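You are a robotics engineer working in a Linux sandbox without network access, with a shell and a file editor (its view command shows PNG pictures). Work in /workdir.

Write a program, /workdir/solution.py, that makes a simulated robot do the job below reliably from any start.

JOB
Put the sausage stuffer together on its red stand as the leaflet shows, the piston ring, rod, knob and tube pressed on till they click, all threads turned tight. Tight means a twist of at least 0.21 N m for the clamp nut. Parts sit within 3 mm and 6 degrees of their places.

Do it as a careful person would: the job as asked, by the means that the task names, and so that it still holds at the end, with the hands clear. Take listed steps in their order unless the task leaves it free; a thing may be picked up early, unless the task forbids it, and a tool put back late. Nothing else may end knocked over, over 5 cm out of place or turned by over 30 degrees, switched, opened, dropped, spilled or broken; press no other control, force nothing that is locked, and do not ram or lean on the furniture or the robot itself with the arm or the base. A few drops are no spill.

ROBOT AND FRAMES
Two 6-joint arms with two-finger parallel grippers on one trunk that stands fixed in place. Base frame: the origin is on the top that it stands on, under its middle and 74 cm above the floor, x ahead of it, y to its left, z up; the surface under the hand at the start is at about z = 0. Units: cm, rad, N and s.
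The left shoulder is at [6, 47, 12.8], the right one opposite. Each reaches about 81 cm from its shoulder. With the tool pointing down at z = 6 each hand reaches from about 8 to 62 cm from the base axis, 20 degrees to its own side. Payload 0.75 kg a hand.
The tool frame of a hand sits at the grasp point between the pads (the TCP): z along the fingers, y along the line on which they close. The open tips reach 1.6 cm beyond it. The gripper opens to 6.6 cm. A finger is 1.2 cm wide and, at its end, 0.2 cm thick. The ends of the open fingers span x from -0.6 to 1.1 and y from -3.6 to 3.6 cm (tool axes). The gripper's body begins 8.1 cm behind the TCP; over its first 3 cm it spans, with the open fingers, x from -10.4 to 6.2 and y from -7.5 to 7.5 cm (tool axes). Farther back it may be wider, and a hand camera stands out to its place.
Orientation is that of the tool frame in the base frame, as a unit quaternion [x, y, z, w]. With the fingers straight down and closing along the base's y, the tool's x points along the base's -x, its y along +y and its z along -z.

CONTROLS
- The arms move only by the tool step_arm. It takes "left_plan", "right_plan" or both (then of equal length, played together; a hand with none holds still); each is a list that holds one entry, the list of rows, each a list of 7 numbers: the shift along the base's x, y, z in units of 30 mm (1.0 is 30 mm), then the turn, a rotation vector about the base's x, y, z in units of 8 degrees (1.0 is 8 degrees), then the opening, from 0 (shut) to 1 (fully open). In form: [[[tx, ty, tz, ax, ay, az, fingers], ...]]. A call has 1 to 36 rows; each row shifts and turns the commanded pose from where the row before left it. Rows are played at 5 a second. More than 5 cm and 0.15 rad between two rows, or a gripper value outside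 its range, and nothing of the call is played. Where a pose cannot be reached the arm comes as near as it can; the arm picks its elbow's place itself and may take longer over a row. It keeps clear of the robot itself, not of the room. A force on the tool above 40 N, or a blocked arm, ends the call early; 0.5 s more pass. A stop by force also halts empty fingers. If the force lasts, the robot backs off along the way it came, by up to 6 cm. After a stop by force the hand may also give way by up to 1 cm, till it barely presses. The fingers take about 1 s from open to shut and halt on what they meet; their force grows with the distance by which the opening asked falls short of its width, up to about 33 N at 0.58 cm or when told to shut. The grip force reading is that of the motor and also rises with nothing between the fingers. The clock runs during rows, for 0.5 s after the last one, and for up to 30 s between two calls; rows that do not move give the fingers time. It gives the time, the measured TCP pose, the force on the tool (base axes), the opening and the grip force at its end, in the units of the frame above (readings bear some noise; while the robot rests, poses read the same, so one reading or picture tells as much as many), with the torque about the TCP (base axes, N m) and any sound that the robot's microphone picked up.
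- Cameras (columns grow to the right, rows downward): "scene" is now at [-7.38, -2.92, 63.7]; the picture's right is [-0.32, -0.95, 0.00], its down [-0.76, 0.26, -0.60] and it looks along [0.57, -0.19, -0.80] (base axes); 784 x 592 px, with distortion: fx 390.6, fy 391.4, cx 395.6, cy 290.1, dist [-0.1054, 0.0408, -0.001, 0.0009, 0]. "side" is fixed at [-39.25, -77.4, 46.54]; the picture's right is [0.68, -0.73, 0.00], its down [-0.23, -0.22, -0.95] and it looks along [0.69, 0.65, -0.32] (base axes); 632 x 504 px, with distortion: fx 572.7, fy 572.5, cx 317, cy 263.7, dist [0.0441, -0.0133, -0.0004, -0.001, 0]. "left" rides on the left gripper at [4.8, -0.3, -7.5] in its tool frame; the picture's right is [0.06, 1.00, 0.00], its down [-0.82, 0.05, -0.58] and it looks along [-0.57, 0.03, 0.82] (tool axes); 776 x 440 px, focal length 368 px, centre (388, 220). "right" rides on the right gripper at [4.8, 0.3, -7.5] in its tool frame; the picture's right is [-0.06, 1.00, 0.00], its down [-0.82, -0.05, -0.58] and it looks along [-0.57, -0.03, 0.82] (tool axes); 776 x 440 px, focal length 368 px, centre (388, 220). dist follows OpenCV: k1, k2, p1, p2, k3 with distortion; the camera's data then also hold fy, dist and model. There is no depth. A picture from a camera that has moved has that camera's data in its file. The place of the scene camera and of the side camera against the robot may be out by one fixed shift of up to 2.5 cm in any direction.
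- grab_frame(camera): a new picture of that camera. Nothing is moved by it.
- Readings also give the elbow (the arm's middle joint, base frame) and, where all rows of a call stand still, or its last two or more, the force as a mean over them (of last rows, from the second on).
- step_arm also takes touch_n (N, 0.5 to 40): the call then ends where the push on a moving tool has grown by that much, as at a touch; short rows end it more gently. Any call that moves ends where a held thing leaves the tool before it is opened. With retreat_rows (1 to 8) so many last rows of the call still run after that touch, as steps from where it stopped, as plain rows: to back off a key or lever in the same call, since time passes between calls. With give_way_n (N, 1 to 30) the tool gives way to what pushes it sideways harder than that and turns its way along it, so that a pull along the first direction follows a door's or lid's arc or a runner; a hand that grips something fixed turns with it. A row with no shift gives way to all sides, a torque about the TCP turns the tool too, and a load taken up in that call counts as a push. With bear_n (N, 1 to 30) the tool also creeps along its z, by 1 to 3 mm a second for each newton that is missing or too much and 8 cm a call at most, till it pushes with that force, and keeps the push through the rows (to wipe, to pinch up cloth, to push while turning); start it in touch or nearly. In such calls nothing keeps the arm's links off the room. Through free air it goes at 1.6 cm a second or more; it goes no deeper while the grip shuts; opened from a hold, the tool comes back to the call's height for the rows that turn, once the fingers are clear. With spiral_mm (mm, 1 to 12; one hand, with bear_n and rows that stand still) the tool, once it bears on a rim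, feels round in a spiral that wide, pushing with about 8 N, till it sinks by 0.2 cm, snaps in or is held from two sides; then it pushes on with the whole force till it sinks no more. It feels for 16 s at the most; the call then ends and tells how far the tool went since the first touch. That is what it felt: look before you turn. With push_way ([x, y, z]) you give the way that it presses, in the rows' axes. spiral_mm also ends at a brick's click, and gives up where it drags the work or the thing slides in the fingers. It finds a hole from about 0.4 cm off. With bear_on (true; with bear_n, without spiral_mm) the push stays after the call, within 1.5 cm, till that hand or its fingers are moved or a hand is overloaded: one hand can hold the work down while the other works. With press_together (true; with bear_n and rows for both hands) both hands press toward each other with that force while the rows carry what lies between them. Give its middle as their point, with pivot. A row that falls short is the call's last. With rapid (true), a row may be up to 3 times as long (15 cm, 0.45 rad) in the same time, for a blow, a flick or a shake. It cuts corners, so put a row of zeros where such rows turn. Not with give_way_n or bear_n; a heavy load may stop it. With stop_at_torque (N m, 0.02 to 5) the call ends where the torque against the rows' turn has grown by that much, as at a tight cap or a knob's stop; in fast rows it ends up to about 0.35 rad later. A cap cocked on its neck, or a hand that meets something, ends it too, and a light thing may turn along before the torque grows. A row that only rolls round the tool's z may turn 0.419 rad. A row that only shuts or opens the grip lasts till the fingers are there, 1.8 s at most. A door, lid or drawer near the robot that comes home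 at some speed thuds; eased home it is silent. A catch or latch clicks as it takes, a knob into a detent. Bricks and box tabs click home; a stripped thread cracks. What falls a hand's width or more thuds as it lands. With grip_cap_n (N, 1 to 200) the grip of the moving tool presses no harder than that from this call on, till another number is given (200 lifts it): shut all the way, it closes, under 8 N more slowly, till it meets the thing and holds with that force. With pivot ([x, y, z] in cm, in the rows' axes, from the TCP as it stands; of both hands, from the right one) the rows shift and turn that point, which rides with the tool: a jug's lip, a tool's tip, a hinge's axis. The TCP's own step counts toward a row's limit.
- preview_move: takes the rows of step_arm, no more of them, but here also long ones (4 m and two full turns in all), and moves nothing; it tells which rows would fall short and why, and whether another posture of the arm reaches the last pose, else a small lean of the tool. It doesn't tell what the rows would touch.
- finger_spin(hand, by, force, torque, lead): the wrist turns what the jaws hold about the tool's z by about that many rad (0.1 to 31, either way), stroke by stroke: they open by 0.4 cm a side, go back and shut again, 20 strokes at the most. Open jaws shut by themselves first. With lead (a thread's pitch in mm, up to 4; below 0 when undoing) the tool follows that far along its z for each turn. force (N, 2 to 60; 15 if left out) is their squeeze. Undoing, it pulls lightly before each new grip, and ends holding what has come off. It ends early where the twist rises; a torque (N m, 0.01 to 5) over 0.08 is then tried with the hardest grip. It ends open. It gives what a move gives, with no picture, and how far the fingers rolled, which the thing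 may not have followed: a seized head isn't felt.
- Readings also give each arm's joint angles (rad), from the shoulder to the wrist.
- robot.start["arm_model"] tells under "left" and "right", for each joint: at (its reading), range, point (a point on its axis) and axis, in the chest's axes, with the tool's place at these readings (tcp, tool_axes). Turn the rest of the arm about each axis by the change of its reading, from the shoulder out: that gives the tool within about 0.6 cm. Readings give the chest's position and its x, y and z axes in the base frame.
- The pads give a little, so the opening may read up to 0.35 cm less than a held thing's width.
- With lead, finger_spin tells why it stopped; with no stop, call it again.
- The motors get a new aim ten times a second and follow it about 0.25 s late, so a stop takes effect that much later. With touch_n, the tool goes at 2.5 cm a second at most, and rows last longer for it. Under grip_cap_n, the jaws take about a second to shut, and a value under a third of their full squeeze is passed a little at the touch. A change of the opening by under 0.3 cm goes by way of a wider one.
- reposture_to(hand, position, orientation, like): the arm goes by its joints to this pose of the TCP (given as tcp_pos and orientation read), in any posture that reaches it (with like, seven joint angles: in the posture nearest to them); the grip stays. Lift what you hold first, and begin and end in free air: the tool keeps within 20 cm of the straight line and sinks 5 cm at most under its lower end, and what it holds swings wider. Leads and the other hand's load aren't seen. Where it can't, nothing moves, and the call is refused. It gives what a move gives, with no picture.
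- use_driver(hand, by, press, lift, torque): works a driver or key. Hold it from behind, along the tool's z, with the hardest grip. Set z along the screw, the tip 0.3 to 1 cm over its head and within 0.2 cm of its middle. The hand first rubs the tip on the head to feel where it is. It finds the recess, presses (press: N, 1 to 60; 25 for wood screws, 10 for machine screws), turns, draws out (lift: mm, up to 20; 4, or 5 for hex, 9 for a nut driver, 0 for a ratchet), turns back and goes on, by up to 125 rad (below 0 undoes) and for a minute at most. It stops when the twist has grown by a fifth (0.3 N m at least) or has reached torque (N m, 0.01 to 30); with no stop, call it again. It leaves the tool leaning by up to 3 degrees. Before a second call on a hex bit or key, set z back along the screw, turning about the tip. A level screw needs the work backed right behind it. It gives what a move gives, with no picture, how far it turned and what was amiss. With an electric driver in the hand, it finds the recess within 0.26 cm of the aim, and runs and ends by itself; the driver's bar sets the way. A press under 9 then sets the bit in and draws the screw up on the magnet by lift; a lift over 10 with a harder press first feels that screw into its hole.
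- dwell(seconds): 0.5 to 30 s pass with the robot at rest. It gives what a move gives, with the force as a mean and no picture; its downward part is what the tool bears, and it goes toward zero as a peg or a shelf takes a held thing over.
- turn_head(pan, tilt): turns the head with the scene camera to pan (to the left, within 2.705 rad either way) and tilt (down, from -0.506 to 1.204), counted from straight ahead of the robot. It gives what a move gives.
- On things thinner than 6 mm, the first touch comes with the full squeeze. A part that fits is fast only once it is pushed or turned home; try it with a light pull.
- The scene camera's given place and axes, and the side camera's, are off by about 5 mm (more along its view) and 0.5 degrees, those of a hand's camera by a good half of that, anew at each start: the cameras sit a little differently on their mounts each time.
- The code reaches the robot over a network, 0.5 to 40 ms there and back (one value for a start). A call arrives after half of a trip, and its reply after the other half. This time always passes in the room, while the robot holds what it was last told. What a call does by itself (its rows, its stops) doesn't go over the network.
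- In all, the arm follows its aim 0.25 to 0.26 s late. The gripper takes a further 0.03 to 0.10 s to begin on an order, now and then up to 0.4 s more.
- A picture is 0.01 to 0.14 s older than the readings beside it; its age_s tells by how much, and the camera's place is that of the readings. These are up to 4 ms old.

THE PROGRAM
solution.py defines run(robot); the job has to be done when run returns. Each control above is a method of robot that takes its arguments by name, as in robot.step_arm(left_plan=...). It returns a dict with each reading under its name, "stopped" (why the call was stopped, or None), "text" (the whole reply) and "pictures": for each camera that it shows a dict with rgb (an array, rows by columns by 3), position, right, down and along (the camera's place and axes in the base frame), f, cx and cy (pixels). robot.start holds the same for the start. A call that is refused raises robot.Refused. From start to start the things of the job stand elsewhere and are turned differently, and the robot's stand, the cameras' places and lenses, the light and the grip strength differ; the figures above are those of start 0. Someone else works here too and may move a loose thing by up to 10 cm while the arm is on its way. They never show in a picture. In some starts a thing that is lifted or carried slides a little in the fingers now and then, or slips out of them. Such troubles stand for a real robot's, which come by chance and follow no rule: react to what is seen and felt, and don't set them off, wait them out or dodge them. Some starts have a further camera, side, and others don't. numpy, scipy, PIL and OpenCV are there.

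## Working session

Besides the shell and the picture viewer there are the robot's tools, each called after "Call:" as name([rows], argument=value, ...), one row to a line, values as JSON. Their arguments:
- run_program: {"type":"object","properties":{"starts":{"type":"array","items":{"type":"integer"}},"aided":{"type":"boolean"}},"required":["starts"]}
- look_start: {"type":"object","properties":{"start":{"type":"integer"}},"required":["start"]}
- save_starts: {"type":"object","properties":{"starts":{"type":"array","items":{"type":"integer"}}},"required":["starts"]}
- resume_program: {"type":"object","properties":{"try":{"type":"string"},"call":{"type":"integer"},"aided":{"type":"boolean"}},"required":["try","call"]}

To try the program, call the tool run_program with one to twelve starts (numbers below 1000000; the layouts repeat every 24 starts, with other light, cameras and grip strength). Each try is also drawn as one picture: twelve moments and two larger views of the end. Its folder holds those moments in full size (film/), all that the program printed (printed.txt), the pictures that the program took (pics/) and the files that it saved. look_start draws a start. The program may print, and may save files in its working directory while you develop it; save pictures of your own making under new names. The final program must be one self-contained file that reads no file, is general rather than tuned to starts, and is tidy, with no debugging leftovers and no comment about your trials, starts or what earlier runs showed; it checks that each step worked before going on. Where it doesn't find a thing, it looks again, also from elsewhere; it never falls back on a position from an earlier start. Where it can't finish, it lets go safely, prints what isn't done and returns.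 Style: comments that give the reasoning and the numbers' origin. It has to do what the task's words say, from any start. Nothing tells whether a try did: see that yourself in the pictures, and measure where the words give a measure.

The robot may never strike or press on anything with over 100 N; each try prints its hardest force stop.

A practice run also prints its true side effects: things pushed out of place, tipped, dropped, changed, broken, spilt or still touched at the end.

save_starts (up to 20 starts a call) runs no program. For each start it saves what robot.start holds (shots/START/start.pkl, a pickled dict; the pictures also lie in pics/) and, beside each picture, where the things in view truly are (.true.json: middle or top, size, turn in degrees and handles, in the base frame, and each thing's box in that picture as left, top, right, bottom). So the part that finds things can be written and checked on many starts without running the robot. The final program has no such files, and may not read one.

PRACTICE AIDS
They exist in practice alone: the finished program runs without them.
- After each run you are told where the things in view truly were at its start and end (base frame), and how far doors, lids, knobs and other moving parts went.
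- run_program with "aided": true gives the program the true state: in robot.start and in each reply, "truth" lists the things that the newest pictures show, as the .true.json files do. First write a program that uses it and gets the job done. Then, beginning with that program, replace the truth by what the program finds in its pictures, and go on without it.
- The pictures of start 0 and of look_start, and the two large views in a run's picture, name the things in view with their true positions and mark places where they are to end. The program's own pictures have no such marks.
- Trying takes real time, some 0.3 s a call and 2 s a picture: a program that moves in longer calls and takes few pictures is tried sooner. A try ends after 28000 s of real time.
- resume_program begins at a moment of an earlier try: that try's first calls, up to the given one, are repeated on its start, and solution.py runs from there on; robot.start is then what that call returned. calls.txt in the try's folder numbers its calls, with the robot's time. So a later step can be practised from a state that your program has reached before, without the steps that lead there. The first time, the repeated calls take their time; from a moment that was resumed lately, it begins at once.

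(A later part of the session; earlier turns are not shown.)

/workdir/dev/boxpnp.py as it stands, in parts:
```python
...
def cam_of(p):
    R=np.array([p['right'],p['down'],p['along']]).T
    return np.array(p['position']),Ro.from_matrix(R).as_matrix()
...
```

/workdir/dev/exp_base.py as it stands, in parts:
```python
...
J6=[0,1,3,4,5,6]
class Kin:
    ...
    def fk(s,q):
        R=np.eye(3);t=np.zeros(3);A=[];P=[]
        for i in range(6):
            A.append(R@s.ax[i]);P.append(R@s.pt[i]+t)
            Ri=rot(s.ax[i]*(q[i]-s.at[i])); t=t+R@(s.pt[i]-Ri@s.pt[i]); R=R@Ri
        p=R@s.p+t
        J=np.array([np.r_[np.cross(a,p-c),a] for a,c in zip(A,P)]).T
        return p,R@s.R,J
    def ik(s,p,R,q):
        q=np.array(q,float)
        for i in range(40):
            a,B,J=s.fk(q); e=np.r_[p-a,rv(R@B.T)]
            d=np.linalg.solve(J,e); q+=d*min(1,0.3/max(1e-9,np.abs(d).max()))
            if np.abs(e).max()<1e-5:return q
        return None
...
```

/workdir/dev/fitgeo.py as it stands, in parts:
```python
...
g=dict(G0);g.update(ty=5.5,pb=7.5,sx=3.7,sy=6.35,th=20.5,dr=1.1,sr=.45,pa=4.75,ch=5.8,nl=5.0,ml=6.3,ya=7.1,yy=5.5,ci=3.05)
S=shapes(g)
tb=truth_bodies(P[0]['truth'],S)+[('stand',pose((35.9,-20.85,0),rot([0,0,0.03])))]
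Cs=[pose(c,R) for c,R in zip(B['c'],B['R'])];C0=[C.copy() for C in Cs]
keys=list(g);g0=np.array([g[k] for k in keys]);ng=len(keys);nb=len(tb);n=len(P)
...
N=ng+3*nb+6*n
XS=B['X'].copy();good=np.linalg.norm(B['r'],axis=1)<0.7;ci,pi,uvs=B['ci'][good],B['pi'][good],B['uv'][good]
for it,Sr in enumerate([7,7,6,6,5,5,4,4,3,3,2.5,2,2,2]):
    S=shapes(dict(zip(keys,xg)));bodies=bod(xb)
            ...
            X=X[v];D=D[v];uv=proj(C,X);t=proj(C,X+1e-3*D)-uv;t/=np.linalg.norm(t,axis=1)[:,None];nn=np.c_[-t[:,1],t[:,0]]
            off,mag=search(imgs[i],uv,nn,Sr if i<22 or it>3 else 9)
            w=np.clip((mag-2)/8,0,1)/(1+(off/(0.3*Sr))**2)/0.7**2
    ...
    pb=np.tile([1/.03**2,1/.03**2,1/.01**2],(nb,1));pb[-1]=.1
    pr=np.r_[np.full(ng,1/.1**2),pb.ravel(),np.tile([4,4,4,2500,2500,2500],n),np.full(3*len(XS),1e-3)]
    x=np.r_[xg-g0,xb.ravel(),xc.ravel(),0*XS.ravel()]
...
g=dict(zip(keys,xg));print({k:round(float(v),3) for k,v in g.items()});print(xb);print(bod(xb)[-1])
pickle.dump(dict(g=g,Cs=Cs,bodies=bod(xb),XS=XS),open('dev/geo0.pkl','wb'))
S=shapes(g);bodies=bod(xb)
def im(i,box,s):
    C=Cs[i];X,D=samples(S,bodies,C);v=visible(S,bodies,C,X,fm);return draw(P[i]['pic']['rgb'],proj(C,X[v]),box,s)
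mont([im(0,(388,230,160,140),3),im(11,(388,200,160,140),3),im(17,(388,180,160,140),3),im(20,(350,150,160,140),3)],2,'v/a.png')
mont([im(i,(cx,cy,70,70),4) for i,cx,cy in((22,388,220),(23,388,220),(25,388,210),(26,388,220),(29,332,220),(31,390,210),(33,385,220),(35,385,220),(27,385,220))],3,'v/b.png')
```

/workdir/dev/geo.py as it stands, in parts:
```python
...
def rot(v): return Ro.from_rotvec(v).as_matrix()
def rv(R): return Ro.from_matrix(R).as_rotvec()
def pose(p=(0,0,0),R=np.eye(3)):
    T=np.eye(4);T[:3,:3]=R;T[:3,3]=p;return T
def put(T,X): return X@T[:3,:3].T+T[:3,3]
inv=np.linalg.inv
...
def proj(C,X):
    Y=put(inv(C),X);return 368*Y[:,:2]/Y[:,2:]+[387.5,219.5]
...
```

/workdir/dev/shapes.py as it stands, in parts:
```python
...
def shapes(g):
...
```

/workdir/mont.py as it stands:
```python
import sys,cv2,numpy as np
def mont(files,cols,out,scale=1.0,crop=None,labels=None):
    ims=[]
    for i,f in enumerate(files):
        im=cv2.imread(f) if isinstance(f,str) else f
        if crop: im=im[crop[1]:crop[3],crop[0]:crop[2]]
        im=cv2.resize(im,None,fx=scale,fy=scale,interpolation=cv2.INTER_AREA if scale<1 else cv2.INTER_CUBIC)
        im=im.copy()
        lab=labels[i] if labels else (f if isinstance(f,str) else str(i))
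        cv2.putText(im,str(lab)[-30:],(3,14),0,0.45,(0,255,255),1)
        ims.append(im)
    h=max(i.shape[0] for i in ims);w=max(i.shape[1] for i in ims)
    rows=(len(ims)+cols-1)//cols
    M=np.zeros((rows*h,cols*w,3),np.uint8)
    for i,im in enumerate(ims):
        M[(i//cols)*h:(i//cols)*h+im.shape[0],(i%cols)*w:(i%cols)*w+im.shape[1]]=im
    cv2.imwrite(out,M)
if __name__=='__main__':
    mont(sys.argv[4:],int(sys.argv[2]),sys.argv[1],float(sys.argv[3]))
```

```bash
cd /workdir; cat > dev/fitkin.py <<'E'
import sys,pickle;sys.path.insert(0,'/workdir/dev')
from boxpnp import *
from geo import pose,inv
B=pickle.load(open('dev/ba0.pkl','rb'));P=B['P'];Gd=pickle.load(open('dev/geo0.pkl','rb'));Cs=Gd['Cs']
st=pickle.load(open('shots/0/start.pkl','rb'));K=Kin(st['arm_model']['right'],np.array(st['chest position']))
D=[]
for e,C in zip(P,Cs):
    c,R=cam_of(e['pic']);r=e['r'];p=np.array(r['right_tcp_pos']);Q=Ro.from_quat(r['right_orientation']).as_matrix()
    q=K.ik(p,Q,np.array(r['right_joint angles'])[J6]);M=inv(pose(p,Q))@pose(c,R)
    D.append((q,pose(c,R),C,M))
M=np.mean([d[3] for d in D],0);print(M, np.std([d[3] for d in D],0))
np.set_printoptions(precision=2,suppress=True,linewidth=200)
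def jac(q,Cr):
    p,Q,J=K.fk(q);J=J.copy();J[:3]+=np.cross(J[3:].T,Cr[:3,3]-p).T
    # gravity torque of a hand mass 12 cm behind tcp
    m=p-12*Q[:,2];Jm=K.fk(q)[2];tau=-(Jm[:3]+np.cross(Jm[3:].T,m-p).T)[2]/30
    R=Cr[:3,:3];Z=np.zeros((3,3))
    return np.c_[J,J*tau,np.block([[R,Z],[Z,R]])],J
W=np.array([1/.04]*3+[1/.002]*3)
idx=list(range(22))
A=np.vstack([jac(D[i][0],D[i][1])[0]*W[:,None] for i in idx]);E=[np.r_[d[2][:3,3]-d[1][:3,3],rv(d[2][:3,:3]@d[1][:3,:3].T)] for d in D]
y=np.concatenate([E[i]*W for i in idx]);pr=1/np.array([.03]*6+[.02]*6+[.25]*3+[.005]*3)**2
x=np.linalg.solve(A.T@A+np.diag(pr),A.T@y);print('off mrad',x[:6]*1e3,'flex',x[6:12]*1e3,'cam',x[12:15]*10,np.degrees(x[15:]))
pred=[]
for i,d in enumerate(D):
    a,J=jac(d[0],d[1]);r=E[i]-a@x;e=a@x
    pred.append(pose(d[1][:3,3]+e[:3],rot(e[3:])@d[1][:3,:3]))
    print(i,'err',E[i][:3]*10,np.degrees(E[i][3:]),'res',r[:3]*10,np.degrees(r[3:]),'joint',np.linalg.solve(J,r)*1e3)
pickle.dump(pred,open('dev/pred0.pkl','wb'))
E
python3 dev/fitkin.py
```

```text
[[-0.06 -0.82 -0.57  4.78]
 [ 1.   -0.05 -0.03  0.29]
 [-0.   -0.58  0.82 -7.52]
 [ 0.    0.    0.    1.  ]] [[0.   0.   0.   0.02]
 [0.   0.   0.   0.02]
 [0.   0.   0.   0.02]
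 [0.   0.   0.   0.  ]]
off mrad [  9.84   5.43  10.43 -17.    -6.88   8.93] flex [ 0.   -3.27 -8.88  1.43 -0.77  0.  ] cam [2.46 0.42 2.37] [ 0.15 -0.22 -0.17]
0 err [ 1.26  4.06 -3.43] [-0.69 -0.73 -0.01] res [-0.21  0.15  0.15] [-0.01  0.02  0.  ] joint [ 0.66  0.19 -0.66  0.25  0.85  0.6 ]
1 err [ 0.2   4.76 -4.59] [-0.94 -0.6  -0.2 ] res [-0.   -0.25 -0.16] [ 0.08 -0.04 -0.06] joint [-0.76 -1.66  2.83  0.52 -2.7  -0.2 ]
2 err [ 1.39  4.16 -2.82] [-0.31 -0.81  0.13] res [-0.59  0.38 -0.3 ] [-0.11  0.01  0.01] joint [ 2.45  1.63 -0.54 -0.33  1.45  2.05]
3 err [ 0.35  4.54 -2.9 ] [-0.88 -0.82 -0.03] res [-0.05  0.11  0.22] [ 0.   -0.   -0.02] joint [ 0.33  0.16 -0.89  0.01  0.66  0.6 ]
4 err [-1.84  3.94 -2.08] [-0.95 -0.98 -0.02] res [-0.6  -0.06  0.39] [ 0.01 -0.11 -0.  ] joint [ 1.22 -2.31  0.98 -0.87 -0.32  1.2 ]
5 err [-3.33  4.31 -2.62] [-0.88 -1.29  0.06] res [ 0.02  0.76 -0.09] [-0.15 -0.05 -0.  ] joint [ 1.79  2.53 -2.63 -2.41  1.64  1.02]
6 err [-2.1   3.79 -1.36] [-1.03 -1.   -0.01] res [0.11 0.28 0.77] [-0.1  -0.07 -0.01] joint [ 1.28  0.9  -3.37 -2.13  2.22  1.25]
7 err [-3.15  2.77 -1.49] [-0.84 -1.07 -0.06] res [-0.34 -0.03  0.41] [-0.01 -0.12 -0.01] joint [ 0.72 -1.72  0.91 -1.15 -0.97  0.66]
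8 err [-1.82  5.21 -3.8 ] [-1.01 -0.96 -0.07] res [ 0.24  0.12 -0.17] [-0.03 -0.01  0.  ] joint [-0.03  1.06 -1.   -0.62  0.16 -0.24]
9 err [ 1.94  2.72 -3.81] [-0.46 -0.65 -0.03] res [ 0.08  0.1  -0.35] [-0.01  0.03  0.02] joint [-0.14  0.51  0.54  0.3  -0.71 -0.37]
10 err [ 1.63  0.94 -3.23] [-0.26 -0.63 -0.14] res [ 0.04 -0.22 -0.35] [0.02 0.   0.01] joint [-0.42 -1.15  3.    0.18 -2.07 -0.52]
11 err [ 1.12  0.46 -3.75] [-0.34 -0.53 -0.11] res [-0.48 -0.45  0.12] [ 0.1  -0.14 -0.05] joint [-0.01 -3.68  4.94 -0.21 -4.32 -0.34]
12 err [ 1.35  0.77 -2.91] [-0.17 -0.63 -0.4 ] res [ 0.21  0.01 -0.15] [ 0.01 -0.13  0.08] joint [-0.   -3.    6.43 -1.9  -5.08 -2.33]
13 err [ 1.85  2.8  -4.6 ] [-0.71 -0.35 -0.18] res [ 0.16 -0.39  0.08] [ 0.12 -0.03 -0.07] joint [-1.35 -1.41  2.03  1.18 -2.15 -0.74]
14 err [ 1.01  4.59 -4.5 ] [-0.81 -0.31 -0.33] res [ 0.12 -0.54  0.36] [ 0.18 -0.05 -0.04] joint [-1.63 -1.92  2.04  1.54 -2.26 -1.49]
15 err [ 1.13  3.86 -2.81] [-0.33 -0.73 -0.1 ] res [-1.58  0.34 -0.33] [-0.03 -0.11  0.06] joint [ 6.59 -1.21  2.07 -3.06 -0.75  4.86]
16 err [ 2.25  2.64 -2.74] [-0.34 -0.6   0.35] res [ 0.2  -0.13 -0.37] [-0.03 -0.02 -0.06] joint [-0.51  0.26  0.95 -0.8  -0.72  0.89]
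17 err [ 1.56  3.37 -2.63] [-0.72 -0.65  0.26] res [-0.02 -0.1   0.09] [ 0.05 -0.07 -0.07] joint [-0.1  -1.26  0.59 -0.56 -0.91  1.22]
18 err [ 1.56  1.5  -2.8 ] [-0.09 -0.64  0.45] res [-0.2   0.07 -0.9 ] [-0.06 -0.05 -0.  ] joint [ 1.06  1.11  1.61 -1.63 -1.58  1.96]
19 err [ 1.25  2.48 -1.14] [ 0.01 -0.34  0.76] res [ 0.05  0.07 -0.2 ] [-0.06 -0.02 -0.09] joint [ 0.22  1.17 -0.49 -0.11  1.31  1.34]
20 err [0.67 3.04 0.31] [-0.2  -0.13  0.96] res [0.27 0.01 0.72] [-0.05 -0.   -0.04] joint [-1.62 -2.53 -1.84  5.41  2.15 -7.77]
21 err [ 1.34  1.73 -0.83] [ 0.18 -0.33  0.81] res [ 0.55  0.32 -0.67] [-0.11 -0.   -0.11] joint [-1.62  2.86 -1.7   0.46  0.55 -0.45]
22 err [ 0.83 -0.85 -2.36] [ 1.01 -0.29  0.56] res [ 3.98 -3.76  1.29] [1.3  0.87 0.11] joint [-15.22 -18.24  21.41  16.84 -21.2  -24.7 ]
23 err [ 4.76 -3.2   0.46] [0.01 0.06 1.95] res [ 7.47 -6.65  2.42] [0.08 0.67 1.21] joint [-31.89 -25.1   20.99  49.97 -16.16 -87.47]
24 err [ 3.84 -3.89  0.25] [-0.08  0.22  2.06] res [ 6.93 -7.18  1.69] [0.03 0.57 1.17] joint [-32.69 -30.51  26.04  34.72 -32.79 -71.58]
25 err [-0.66  2.93 -1.93] [-0.76 -0.62  0.56] res [0.89 0.54 1.71] [-0.05  0.28 -0.13] joint [-3.8   0.76 -6.94  3.75  9.6  -3.82]
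26 err [-0.14  3.35  0.17] [-0.69 -0.66  0.44] res [0.36 0.16 1.65] [-0.11 -0.03 -0.06] joint [ 0.25 -3.89 -5.29 -6.08 10.12  6.27]
27 err [-0.99  3.83 -3.02] [-1.2  -0.86  0.45] res [0.38 1.75 0.84] [-0.28  0.1  -0.26] joint [ 2.28  6.25 -7.48  1.29  6.7   6.44]
28 err [ 0.77  2.6  -0.59] [-1.03 -0.4   0.34] res [0.83 0.21 1.7 ] [-0.06  0.24 -0.06] joint [-4.4   3.4  -7.22  1.77  8.05 -3.62]
29 err [-1.32  3.31 -0.36] [-0.51 -0.5   0.42] res [ 0.35 -0.35  1.65] [ 0.04  0.11 -0.18] joint [-3.34 -4.85 -2.62  2.3   8.16 -1.02]
30 err [-2.27  3.23 -3.37] [-0.44 -0.97  0.45] res [ 1.11 -0.26 -0.28] [ 0.13  0.16 -0.09] joint [-3.41  1.31 -1.45  3.17 -0.42 -3.16]
31 err [-1.68  4.38 -2.39] [-0.67 -0.66  0.5 ] res [ 1.18  0.49 -0.07] [-0.14  0.17 -0.05] joint [-2.35  4.5  -6.09  1.37  5.37 -1.85]
32 err [-1.6   5.58 -2.1 ] [-0.79 -0.9  -0.01] res [ 0.3   0.75 -0.09] [-0.17  0.07 -0.07] joint [ 0.85  3.94 -4.6  -1.44  3.51  2.52]
33 err [ 0.25 -1.72 -3.92] [-0.11 -0.55  0.76] res [-0.83 -4.34  0.07] [ 1.15 -0.67  0.09] joint [-21.    -8.04   5.26  11.52  -8.9  -30.12]
34 err [ 3.06  1.01 -0.85] [-0.91  0.06  0.34] res [ 0.58 -0.92  1.71] [ 0.11 -0.02 -0.15] joint [-7.9  -1.76 -5.42  3.73  6.78 -7.21]
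35 err [ 2.51 -1.36 -2.63] [-0.01 -0.01  0.53] res [ 0.75 -4.51  0.95] [ 1.22 -0.05  0.01] joint [-20.63   0.65  -4.3   17.98   2.72 -28.62]
36 err [2.37 0.23 7.87] [-1.18  1.87  0.9 ] res [-0.83 -2.93 10.03] [-0.09  1.92  0.73] joint [ -8.96   6.79 -38.82   4.27  65.57 -23.02]
37 err [ 2.81  2.19 -1.71] [-0.92 -0.38  0.14] res [-0.11 -0.88  0.57] [ 0.12 -0.37 -0.23] joint [-4.57 -4.12  1.57  2.79 -3.97 -1.68]
38 err [ 2.51  1.7  -1.8 ] [-0.61 -0.11  0.48] res [ 1.35 -1.87  2.03] [0.55 0.16 0.01] joint [ -8.83  -0.26  -6.18   8.52   6.79 -12.07]
39 err [ 2.08  2.8  -2.24] [-0.95 -0.46  0.4 ] res [ 0.78 -0.9   0.17] [-0.   -0.23 -0.12] joint [-3.85 -0.51 -0.4  -0.86 -2.85 -1.43]
```

```bash
cd /workdir; python3 - <<'E'
s=open('dev/fitgeo.py').read()
s=s.replace("S=shapes(g)\ntb","g.update({k:v for k,v in pickle.load(open('dev/geo0.pkl','rb'))['g'].items() if k in list(G0)[:21]});g.update(ph1=.75,ph2=1.7,p3=1.1,k1=1.3,kh1=1.5,kh2=2.6,k3=1.8,kh3=3.0,k4=1.0,kh4=3.25,yy=5.4,seal_i=2.1,b2=.92)\nS=shapes(g)\ntb",1)
s=s.replace("Cs=[pose(c,R) for c,R in zip(B['c'],B['R'])]","Cs=pickle.load(open('dev/pred0.pkl','rb'))")
s=s.replace("(35.9,-20.85,0),rot([0,0,0.03])","(35.92,-20.8,0),rot([0,0,0.0])")
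s=s.replace("np.tile([4,4,4,2500,2500,2500],n)","np.tile([200,200,200,1e5,1e5,1e5],n)")
s=s.replace("[7,7,6,6,5,5,4,4,3,3,2.5,2,2,2]","[4,4,4,3,3,3,2.5,2.5,2,2,2,2]").replace("Sr if i<22 or it>3 else 9","Sr")
s=s.replace("XS=B['X'].copy()","XS=pickle.load(open('dev/geo0.pkl','rb'))['XS']").replace("open('dev/geo0.pkl','wb')","open('dev/geo1.pkl','wb')")
s=s.replace("mont([im(0,(388,230,160,140),3),im(11,(388,200,160,140),3),im(17,(388,180,160,140),3),im(20,(350,150,160,140),3)],2,'v/a.png')","mont([im(0,(388,230,160,140),2),im(17,(388,180,107,93),3),im(20,(350,150,107,93),3)]+[im(i,(cx,cy,80,70),4) for i,cx,cy in((23,388,220),(26,388,220),(29,332,220),(31,390,210),(33,385,220),(35,385,220))],3,'v/a.png',0.9)")
open('dev/fitgeo.py','w').write(s)
E
time python3 dev/fitgeo.py
```

```text
0 0.7129154652357101
1 0.4692885521799326
2 0.41340329870581627
3 0.37436897307634354
4 0.36258843541145325
5 0.3558746874332428
6 0.3393256813287735
7 0.33225932717323303
8 0.33096303045749664
9 0.31765659898519516
10 0.31855203211307526
11 0.3123365640640259
{'pa': 4.972, 'pb': 7.476, 'ph': 0.592, 'cr': 3.606, 'ci': 3.247, 'ch': 6.384, 'cf': 4.434, 'dr': 1.144, 'ty': 5.415, 'tr': 0.388, 'th': 20.761, 'sx': 3.719, 'sy': 6.221, 'sr': 0.476, 'sh': 0.975, 'nz': 2.997, 'nr': 1.538, 'nl': 5.262, 'mr': 1.064, 'ml': 6.555, 'mi': 0.651, 'seal_o': 2.992, 'seal_i': 2.09, 'ring_o': 2.583, 'ring_i': 2.054, 'p1': 2.622, 'ph1': 0.905, 'p2': 1.994, 'ph2': 1.661, 'p2c': -0.003, 'p3': 1.109, 'p4': 0.598, 'b1': 1.501, 'b2': 0.857, 'bh': 1.143, 'bi': 0.638, 'n1': 1.424, 'n2': 0.835, 'nh': 0.558, 'ni': 0.389, 'k1': 1.37, 'kh1': 1.582, 'k2': 2.174, 'kh2': 2.65, 'k3': 2.171, 'kh3': 2.674, 'k4': 0.976, 'kh4': 3.428, 'ya': 7.064, 'yb': 1.951, 'yr': 1.187, 'yc': 0.996, 'yh': 0.435, 'yy': 5.401, 'rr': 0.596, 'br':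 3.041, 'bi2': 3.041}
[[ 0.02 -0.08  0.  ]
 [ 0.01  0.    0.  ]
 [-0.07 -0.03  0.  ]
 [-0.04 -0.07  0.  ]
 [-0.05 -0.03  0.  ]
 [ 0.02 -0.01  0.  ]
 [ 0.04  0.02  0.  ]
 [-0.03  0.03  0.  ]
 [-0.08  0.04  0.  ]
 [-0.02 -0.    0.  ]
 [ 0.01  0.    0.  ]]
('stand', array([[  1.  ,  -0.  ,   0.  ,  35.93],
       [  0.  ,   1.  ,   0.  , -20.8 ],
       [  0.  ,   0.  ,   1.  ,   0.  ],
       [  0.  ,   0.  ,   0.  ,   1.  ]]))
real	0m40.967s
user	0m42.630s
sys	0m1.087s
```

View /workdir/v/a.png

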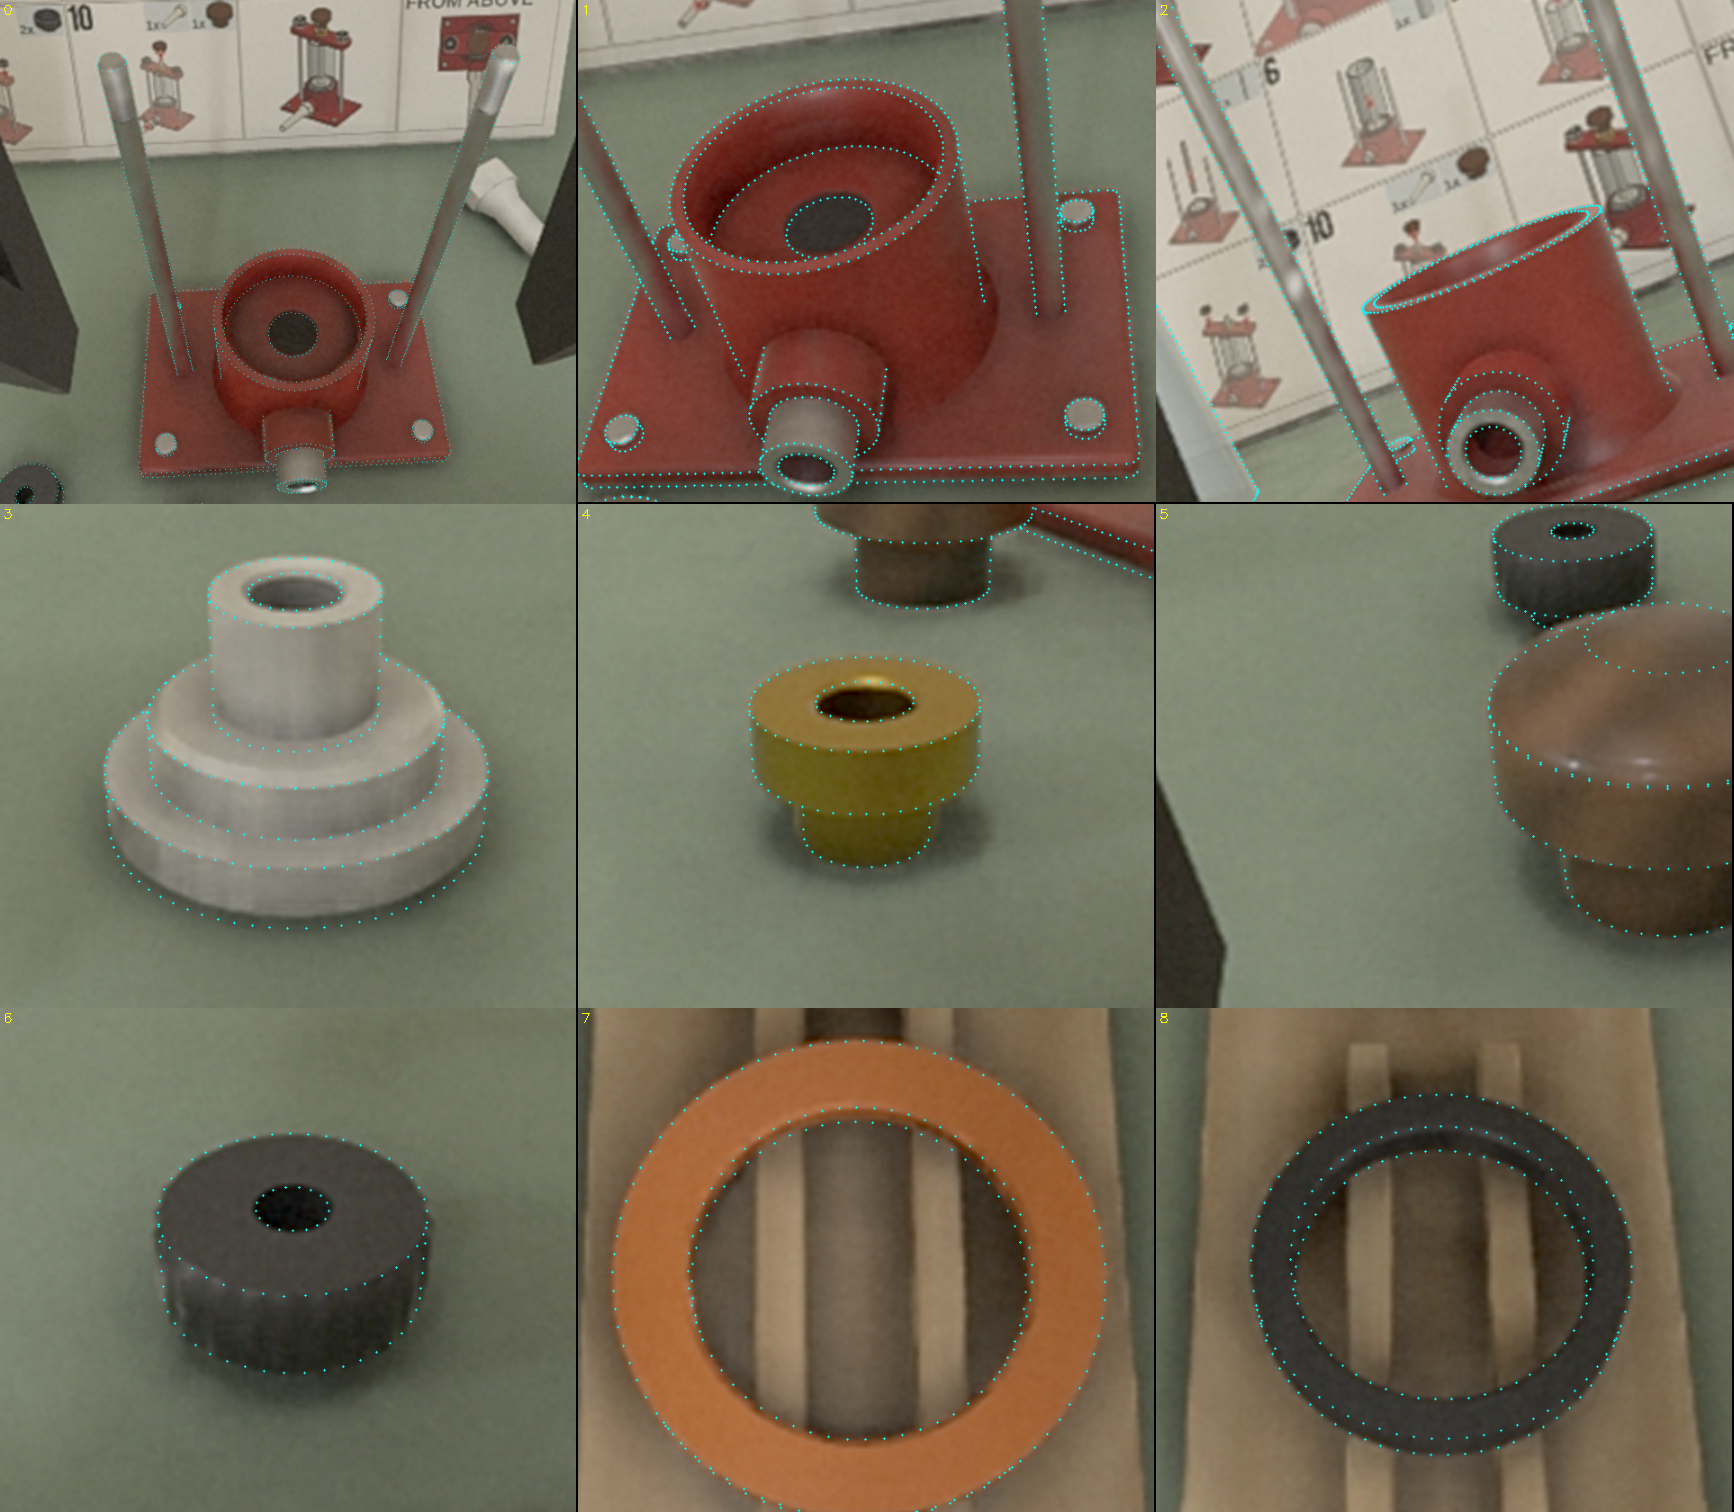

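```bash
cd /workdir; cat > dev/rect.py <<'E'
import sys,pickle;sys.path.insert(0,'/workdir/dev')
from boxpnp import cam_of
from geo import *
from mont import mont
L=pickle.load(open('runs/006_start0/log.pkl','rb'));P=[e for e in L if e['kind']=='pic']
def rect(i,axis,off,sh=(0,0,0),s=36):
    e=P[i];C=pose(*cam_of(e['pic']));T=pose(e['r']['right_tcp_pos'],Ro.from_quat(e['r']['right_orientation']).as_matrix())
    a=np.arange(-12,9,1/s);z=np.arange(-19,3,1/s);A,Z=np.meshgrid(a,z)
    X=np.stack([A,0*A+off,Z] if axis==0 else [0*A+off,A,Z],-1).reshape(-1,3)+sh
    uv=proj(C,put(T,X)).reshape(A.shape+(2,)).astype(np.float32)
    im=(255*(e['pic']['rgb'][...,::-1]/255.)**0.6).astype(np.uint8)
    o=cv2.remap(im,uv[...,0],uv[...,1],cv2.INTER_CUBIC)
    for k in range(-12,9):
        o[:,(k+12)*s]=(o[:,(k+12)*s]*0.6+np.array([0,100,100] if k else [0,0,100])).astype(np.uint8);cv2.putText(o,str(k),((k+12)*s,o.shape[0]-3),0,.4,(0,0,255))
    for k in range(-19,3):
        o[(k+19)*s]=(o[(k+19)*s]*0.6+np.array([0,100,100] if k else [0,0,100])).astype(np.uint8);cv2.putText(o,str(k),(0,(k+19)*s),0,.4,(0,0,255))
    return o
mont([rect(5,0,0),rect(3,1,0),rect(2,1,0),rect(7,1,0)],2,'v/a.png')
E
python3 dev/rect.py
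```

```text
(no output)
```

View /workdir/v/a.png

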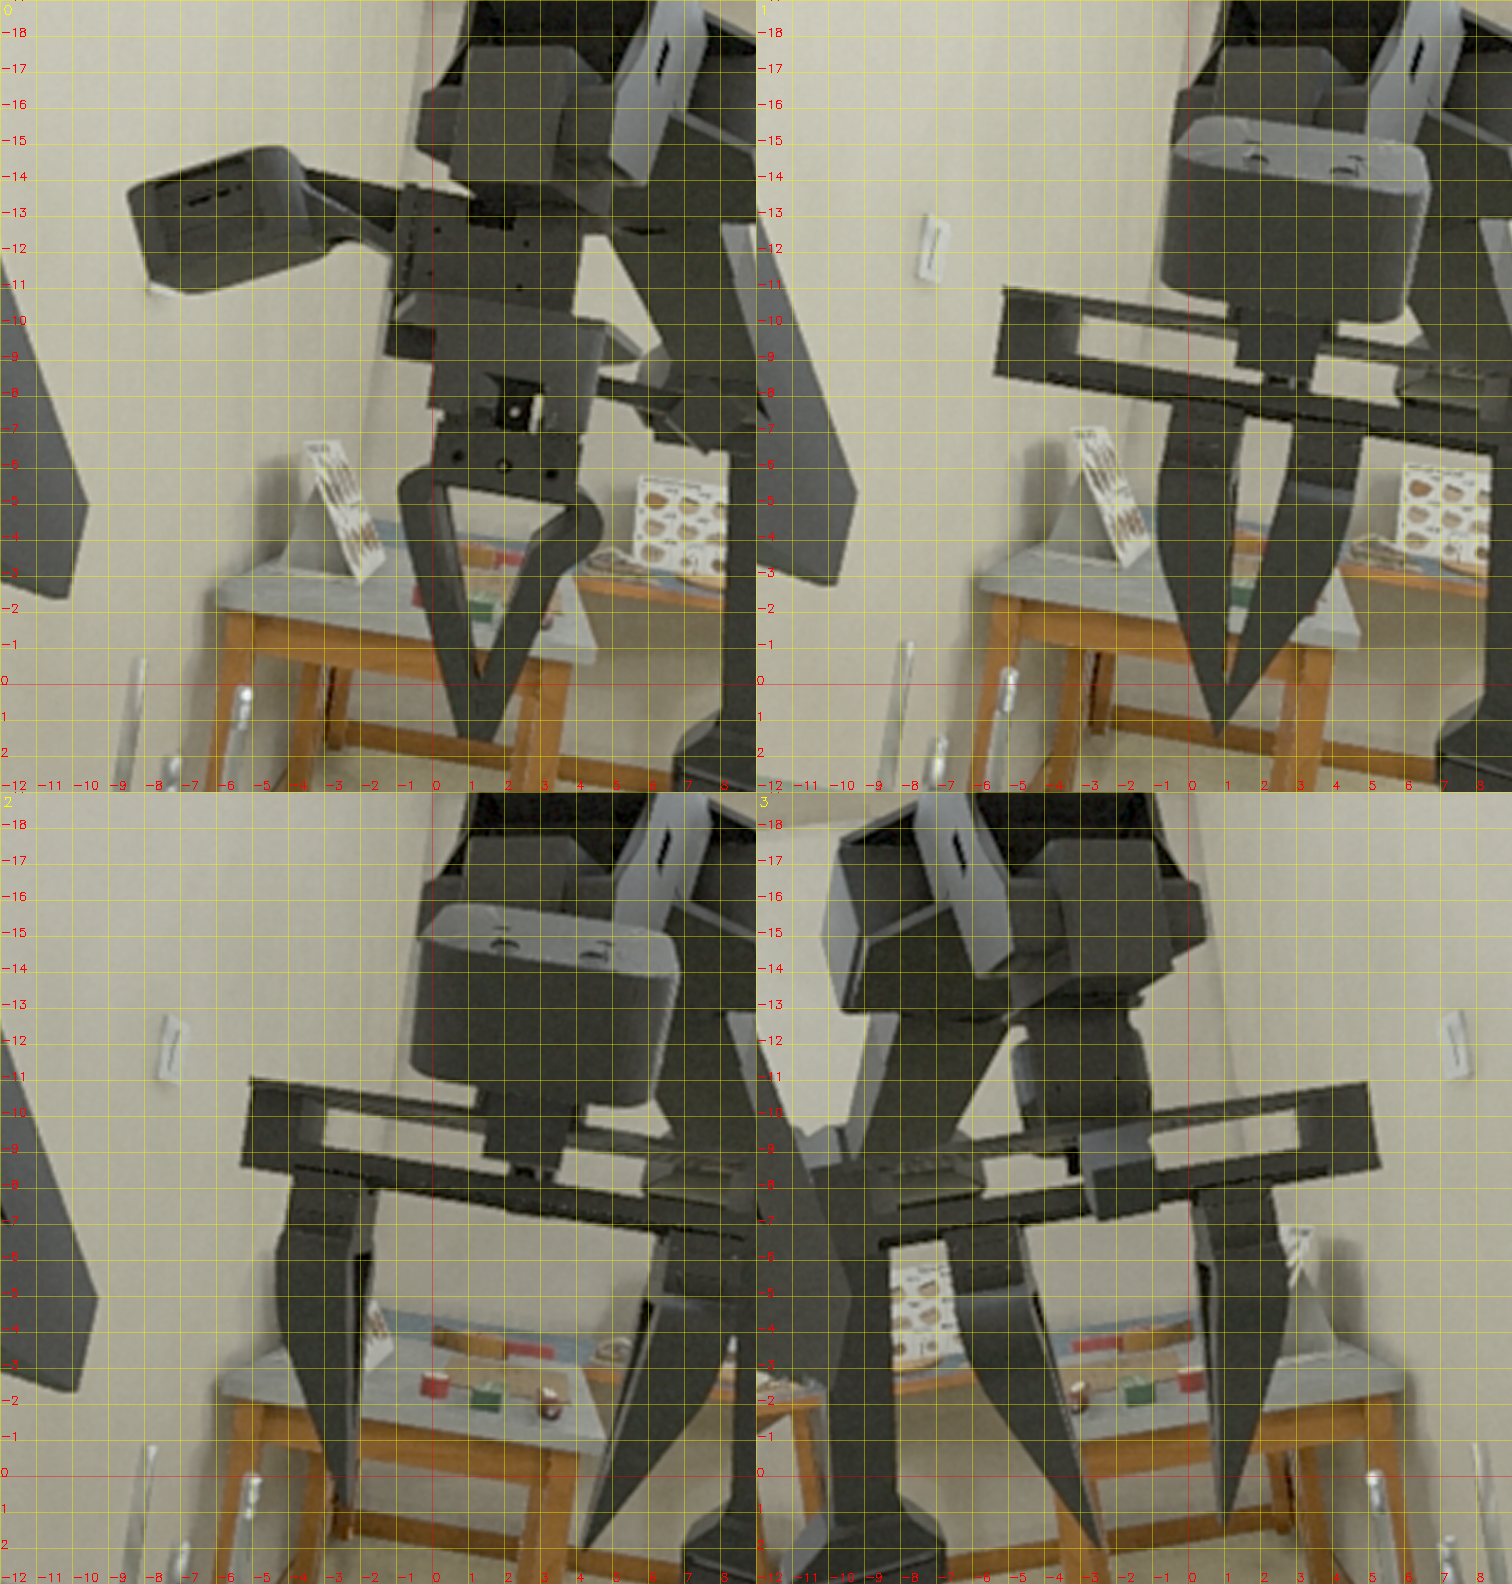

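```bash
cd /workdir; python3 - <<'E'
import sys,pickle;sys.path.insert(0,'dev')
from boxpnp import cam_of
from geo import *
from mont import mont
ims=[]
for s in range(16):
    st=pickle.load(open(f'shots/{s}/start.pkl','rb'));p=st['pictures']['right'];C=pose(*cam_of(p));T=pose(st['right_tcp_pos'],Ro.from_quat(st['right_orientation']).as_matrix())
    M=inv(T)@C
    print(s,p['rgb'].shape,p['f'],p['cx'],p['cy'],p.get('dist'),M[:3,3].round(2),np.degrees(rv(M[:3,:3])).round(1),st['right_gripper_width'],'scene',st['pictures']['scene']['rgb'].shape,st['pictures']['scene']['f'],st['pictures']['scene']['position'],st['pictures']['scene'].get('model'),list(st['pictures']))
    im=(255*(p['rgb'][...,::-1]/255.)**0.6).astype(np.uint8)
    for u in proj(M,np.array([[x,y,1.6] for x in(-.35,.85) for y in(-3.3,3.3)]+[[0,0,0]])): cv2.circle(im,tuple(u.round().astype(int)),2,(0,0,255),-1)
    ims.append(cv2.rotate(im,cv2.ROTATE_180))
mont(ims,4,'v/a.png',0.6)
E
```

```text
0 (440, 776, 3) 368.0 388.0 220.0 None [ 4.76  0.28 -7.5 ] [-27.  -28.6  90.3] 6.6 scene (592, 784, 3) 390.6 [-7.38 -2.92 63.7 ] radial ['scene', 'right', 'left', 'side']
1 (440, 776, 3) 368.0 388.0 220.0 None [ 4.76  0.25 -7.54] [-27.  -28.5  90.3] 6.61 scene (592, 784, 3) 419.0 [-7.7  -1.8  63.06] radial ['scene', 'right', 'left', 'side']
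2 (440, 776, 3) 368.0 388.0 220.0 None [ 4.76  0.29 -7.49] [-26.9 -28.5  90.2] 6.6 scene (592, 784, 3) 450.9 [-7.31 -2.54 63.66] radial ['scene', 'right', 'left', 'side']
3 (440, 776, 3) 368.0 388.0 220.0 None [ 4.76  0.29 -7.52] [-26.8 -28.5  90.3] 6.61 scene (592, 784, 3) 351.9 [-7.09 -1.92 63.73] radial ['scene', 'right', 'left', 'side']
4 (440, 776, 3) 368.0 388.0 220.0 None [ 4.75  0.31 -7.5 ] [-27.  -28.5  90.2] 6.6 scene (592, 784, 3) 421.1 [-7.34 -4.77 64.7 ] radial ['scene', 'right', 'left', 'side']
5 (440, 776, 3) 368.0 388.0 220.0 None [ 4.79  0.27 -7.52] [-27.  -28.6  90.2] 6.6 scene (592, 784, 3) 343.5 [-8.56 -2.97 62.61] radial ['scene', 'right', 'left', 'side']
6 (440, 776, 3) 368.0 388.0 220.0 None [ 4.75  0.29 -7.51] [-26.9 -28.5  90.3] 6.6 scene (592, 784, 3) 340.0 [-8.08 -5.41 64.29] radial ['scene', 'right', 'left', 'side']
7 (440, 776, 3) 368.0 388.0 220.0 None [ 4.72  0.26 -7.52] [-26.8 -28.5  90.3] 6.6 scene (592, 784, 3) 360.2 [-9.01 -1.09 61.86] radial ['scene', 'right', 'left', 'side']
8 (440, 776, 3) 368.0 388.0 220.0 None [ 4.79  0.25 -7.51] [-27.  -28.6  90.1] 6.6 scene (592, 784, 3) 407.7 [-8.59 -2.62 62.48] radial ['scene', 'right', 'left', 'side']
9 (440, 776, 3) 368.0 388.0 220.0 None [ 4.73  0.28 -7.51] [-27.  -28.5  90.2] 6.6 scene (592, 784, 3) 328.6 [-7.28 -3.59 64.09] radial ['scene', 'right', 'left', 'side']
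10 (440, 776, 3) 368.0 388.0 220.0 None [ 4.75  0.27 -7.5 ] [-27.  -28.5  90.2] 6.6 scene (592, 784, 3) 388.6 [-8.43 -2.26 62.51] radial ['scene', 'right', 'left', 'side']
11 (440, 776, 3) 368.0 388.0 220.0 None [ 4.73  0.3  -7.49] [-26.9 -28.5  90.1] 6.6 scene (592, 784, 3) 335.3 [-7.03 -3.4  64.29] radial ['scene', 'right', 'left', 'side']
12 (440, 776, 3) 368.0 388.0 220.0 None [ 4.76  0.29 -7.51] [-27.  -28.7  90.2] 6.61 scene (592, 784, 3) 370.0 [-8.16 -5.63 64.38] radial ['scene', 'right', 'left', 'side']
13 (440, 776, 3) 368.0 388.0 220.0 None [ 4.7   0.29 -7.56] [-26.8 -28.4  90.3] 6.59 scene (592, 784, 3) 406.8 [-6.91 -1.66 63.86] radial ['scene', 'right', 'left', 'side']
14 (440, 776, 3) 368.0 388.0 220.0 None [ 4.74  0.3  -7.52] [-26.9 -28.7  90.1] 6.6 scene (592, 784, 3) 401.8 [-7.39 -3.4  63.89] radial ['scene', 'right', 'left', 'side']
15 (440, 776, 3) 368.0 388.0 220.0 None [ 4.75  0.25 -7.49] [-26.9 -28.6  90.3] 6.59 scene (592, 784, 3) 420.6 [-7.19 -3.84 64.33] radial ['scene', 'right', 'left', 'side']
```

View /workdir/v/a.png

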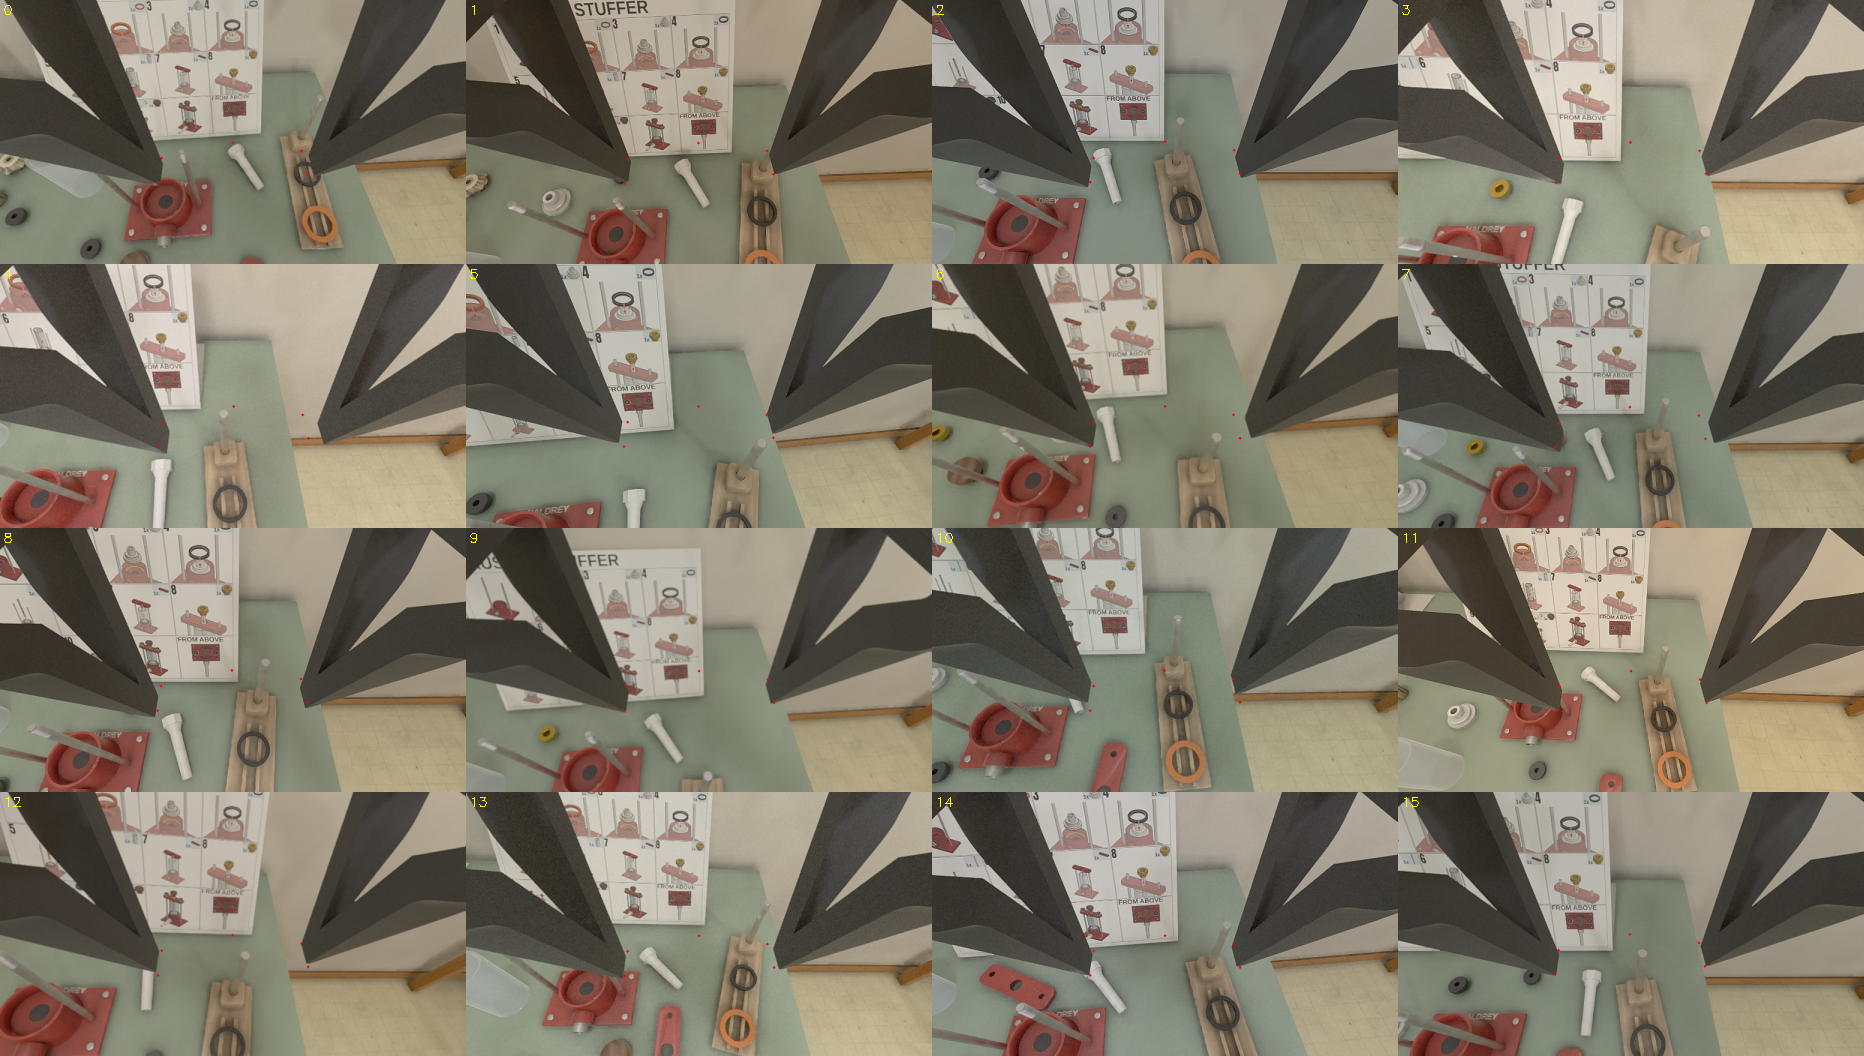

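```bash
cd /workdir; python3 mont.py v/a.png 4 0.75 $(for s in 9 10 11 12 13 14 15 16 17 18 19 20 21 22 23 24; do echo shots/$s/pics/000_scene.png; done) ; python3 - <<'E'
import cv2
from mont import mont
ims=[cv2.imread(f'shots/{s}/pics/000_scene.png')[90:470,110:700] for s in range(9,25)]
mont(ims,4,'v/a.png',0.8,labels=list(range(9,25)))
E
```

```text
(no output)
```

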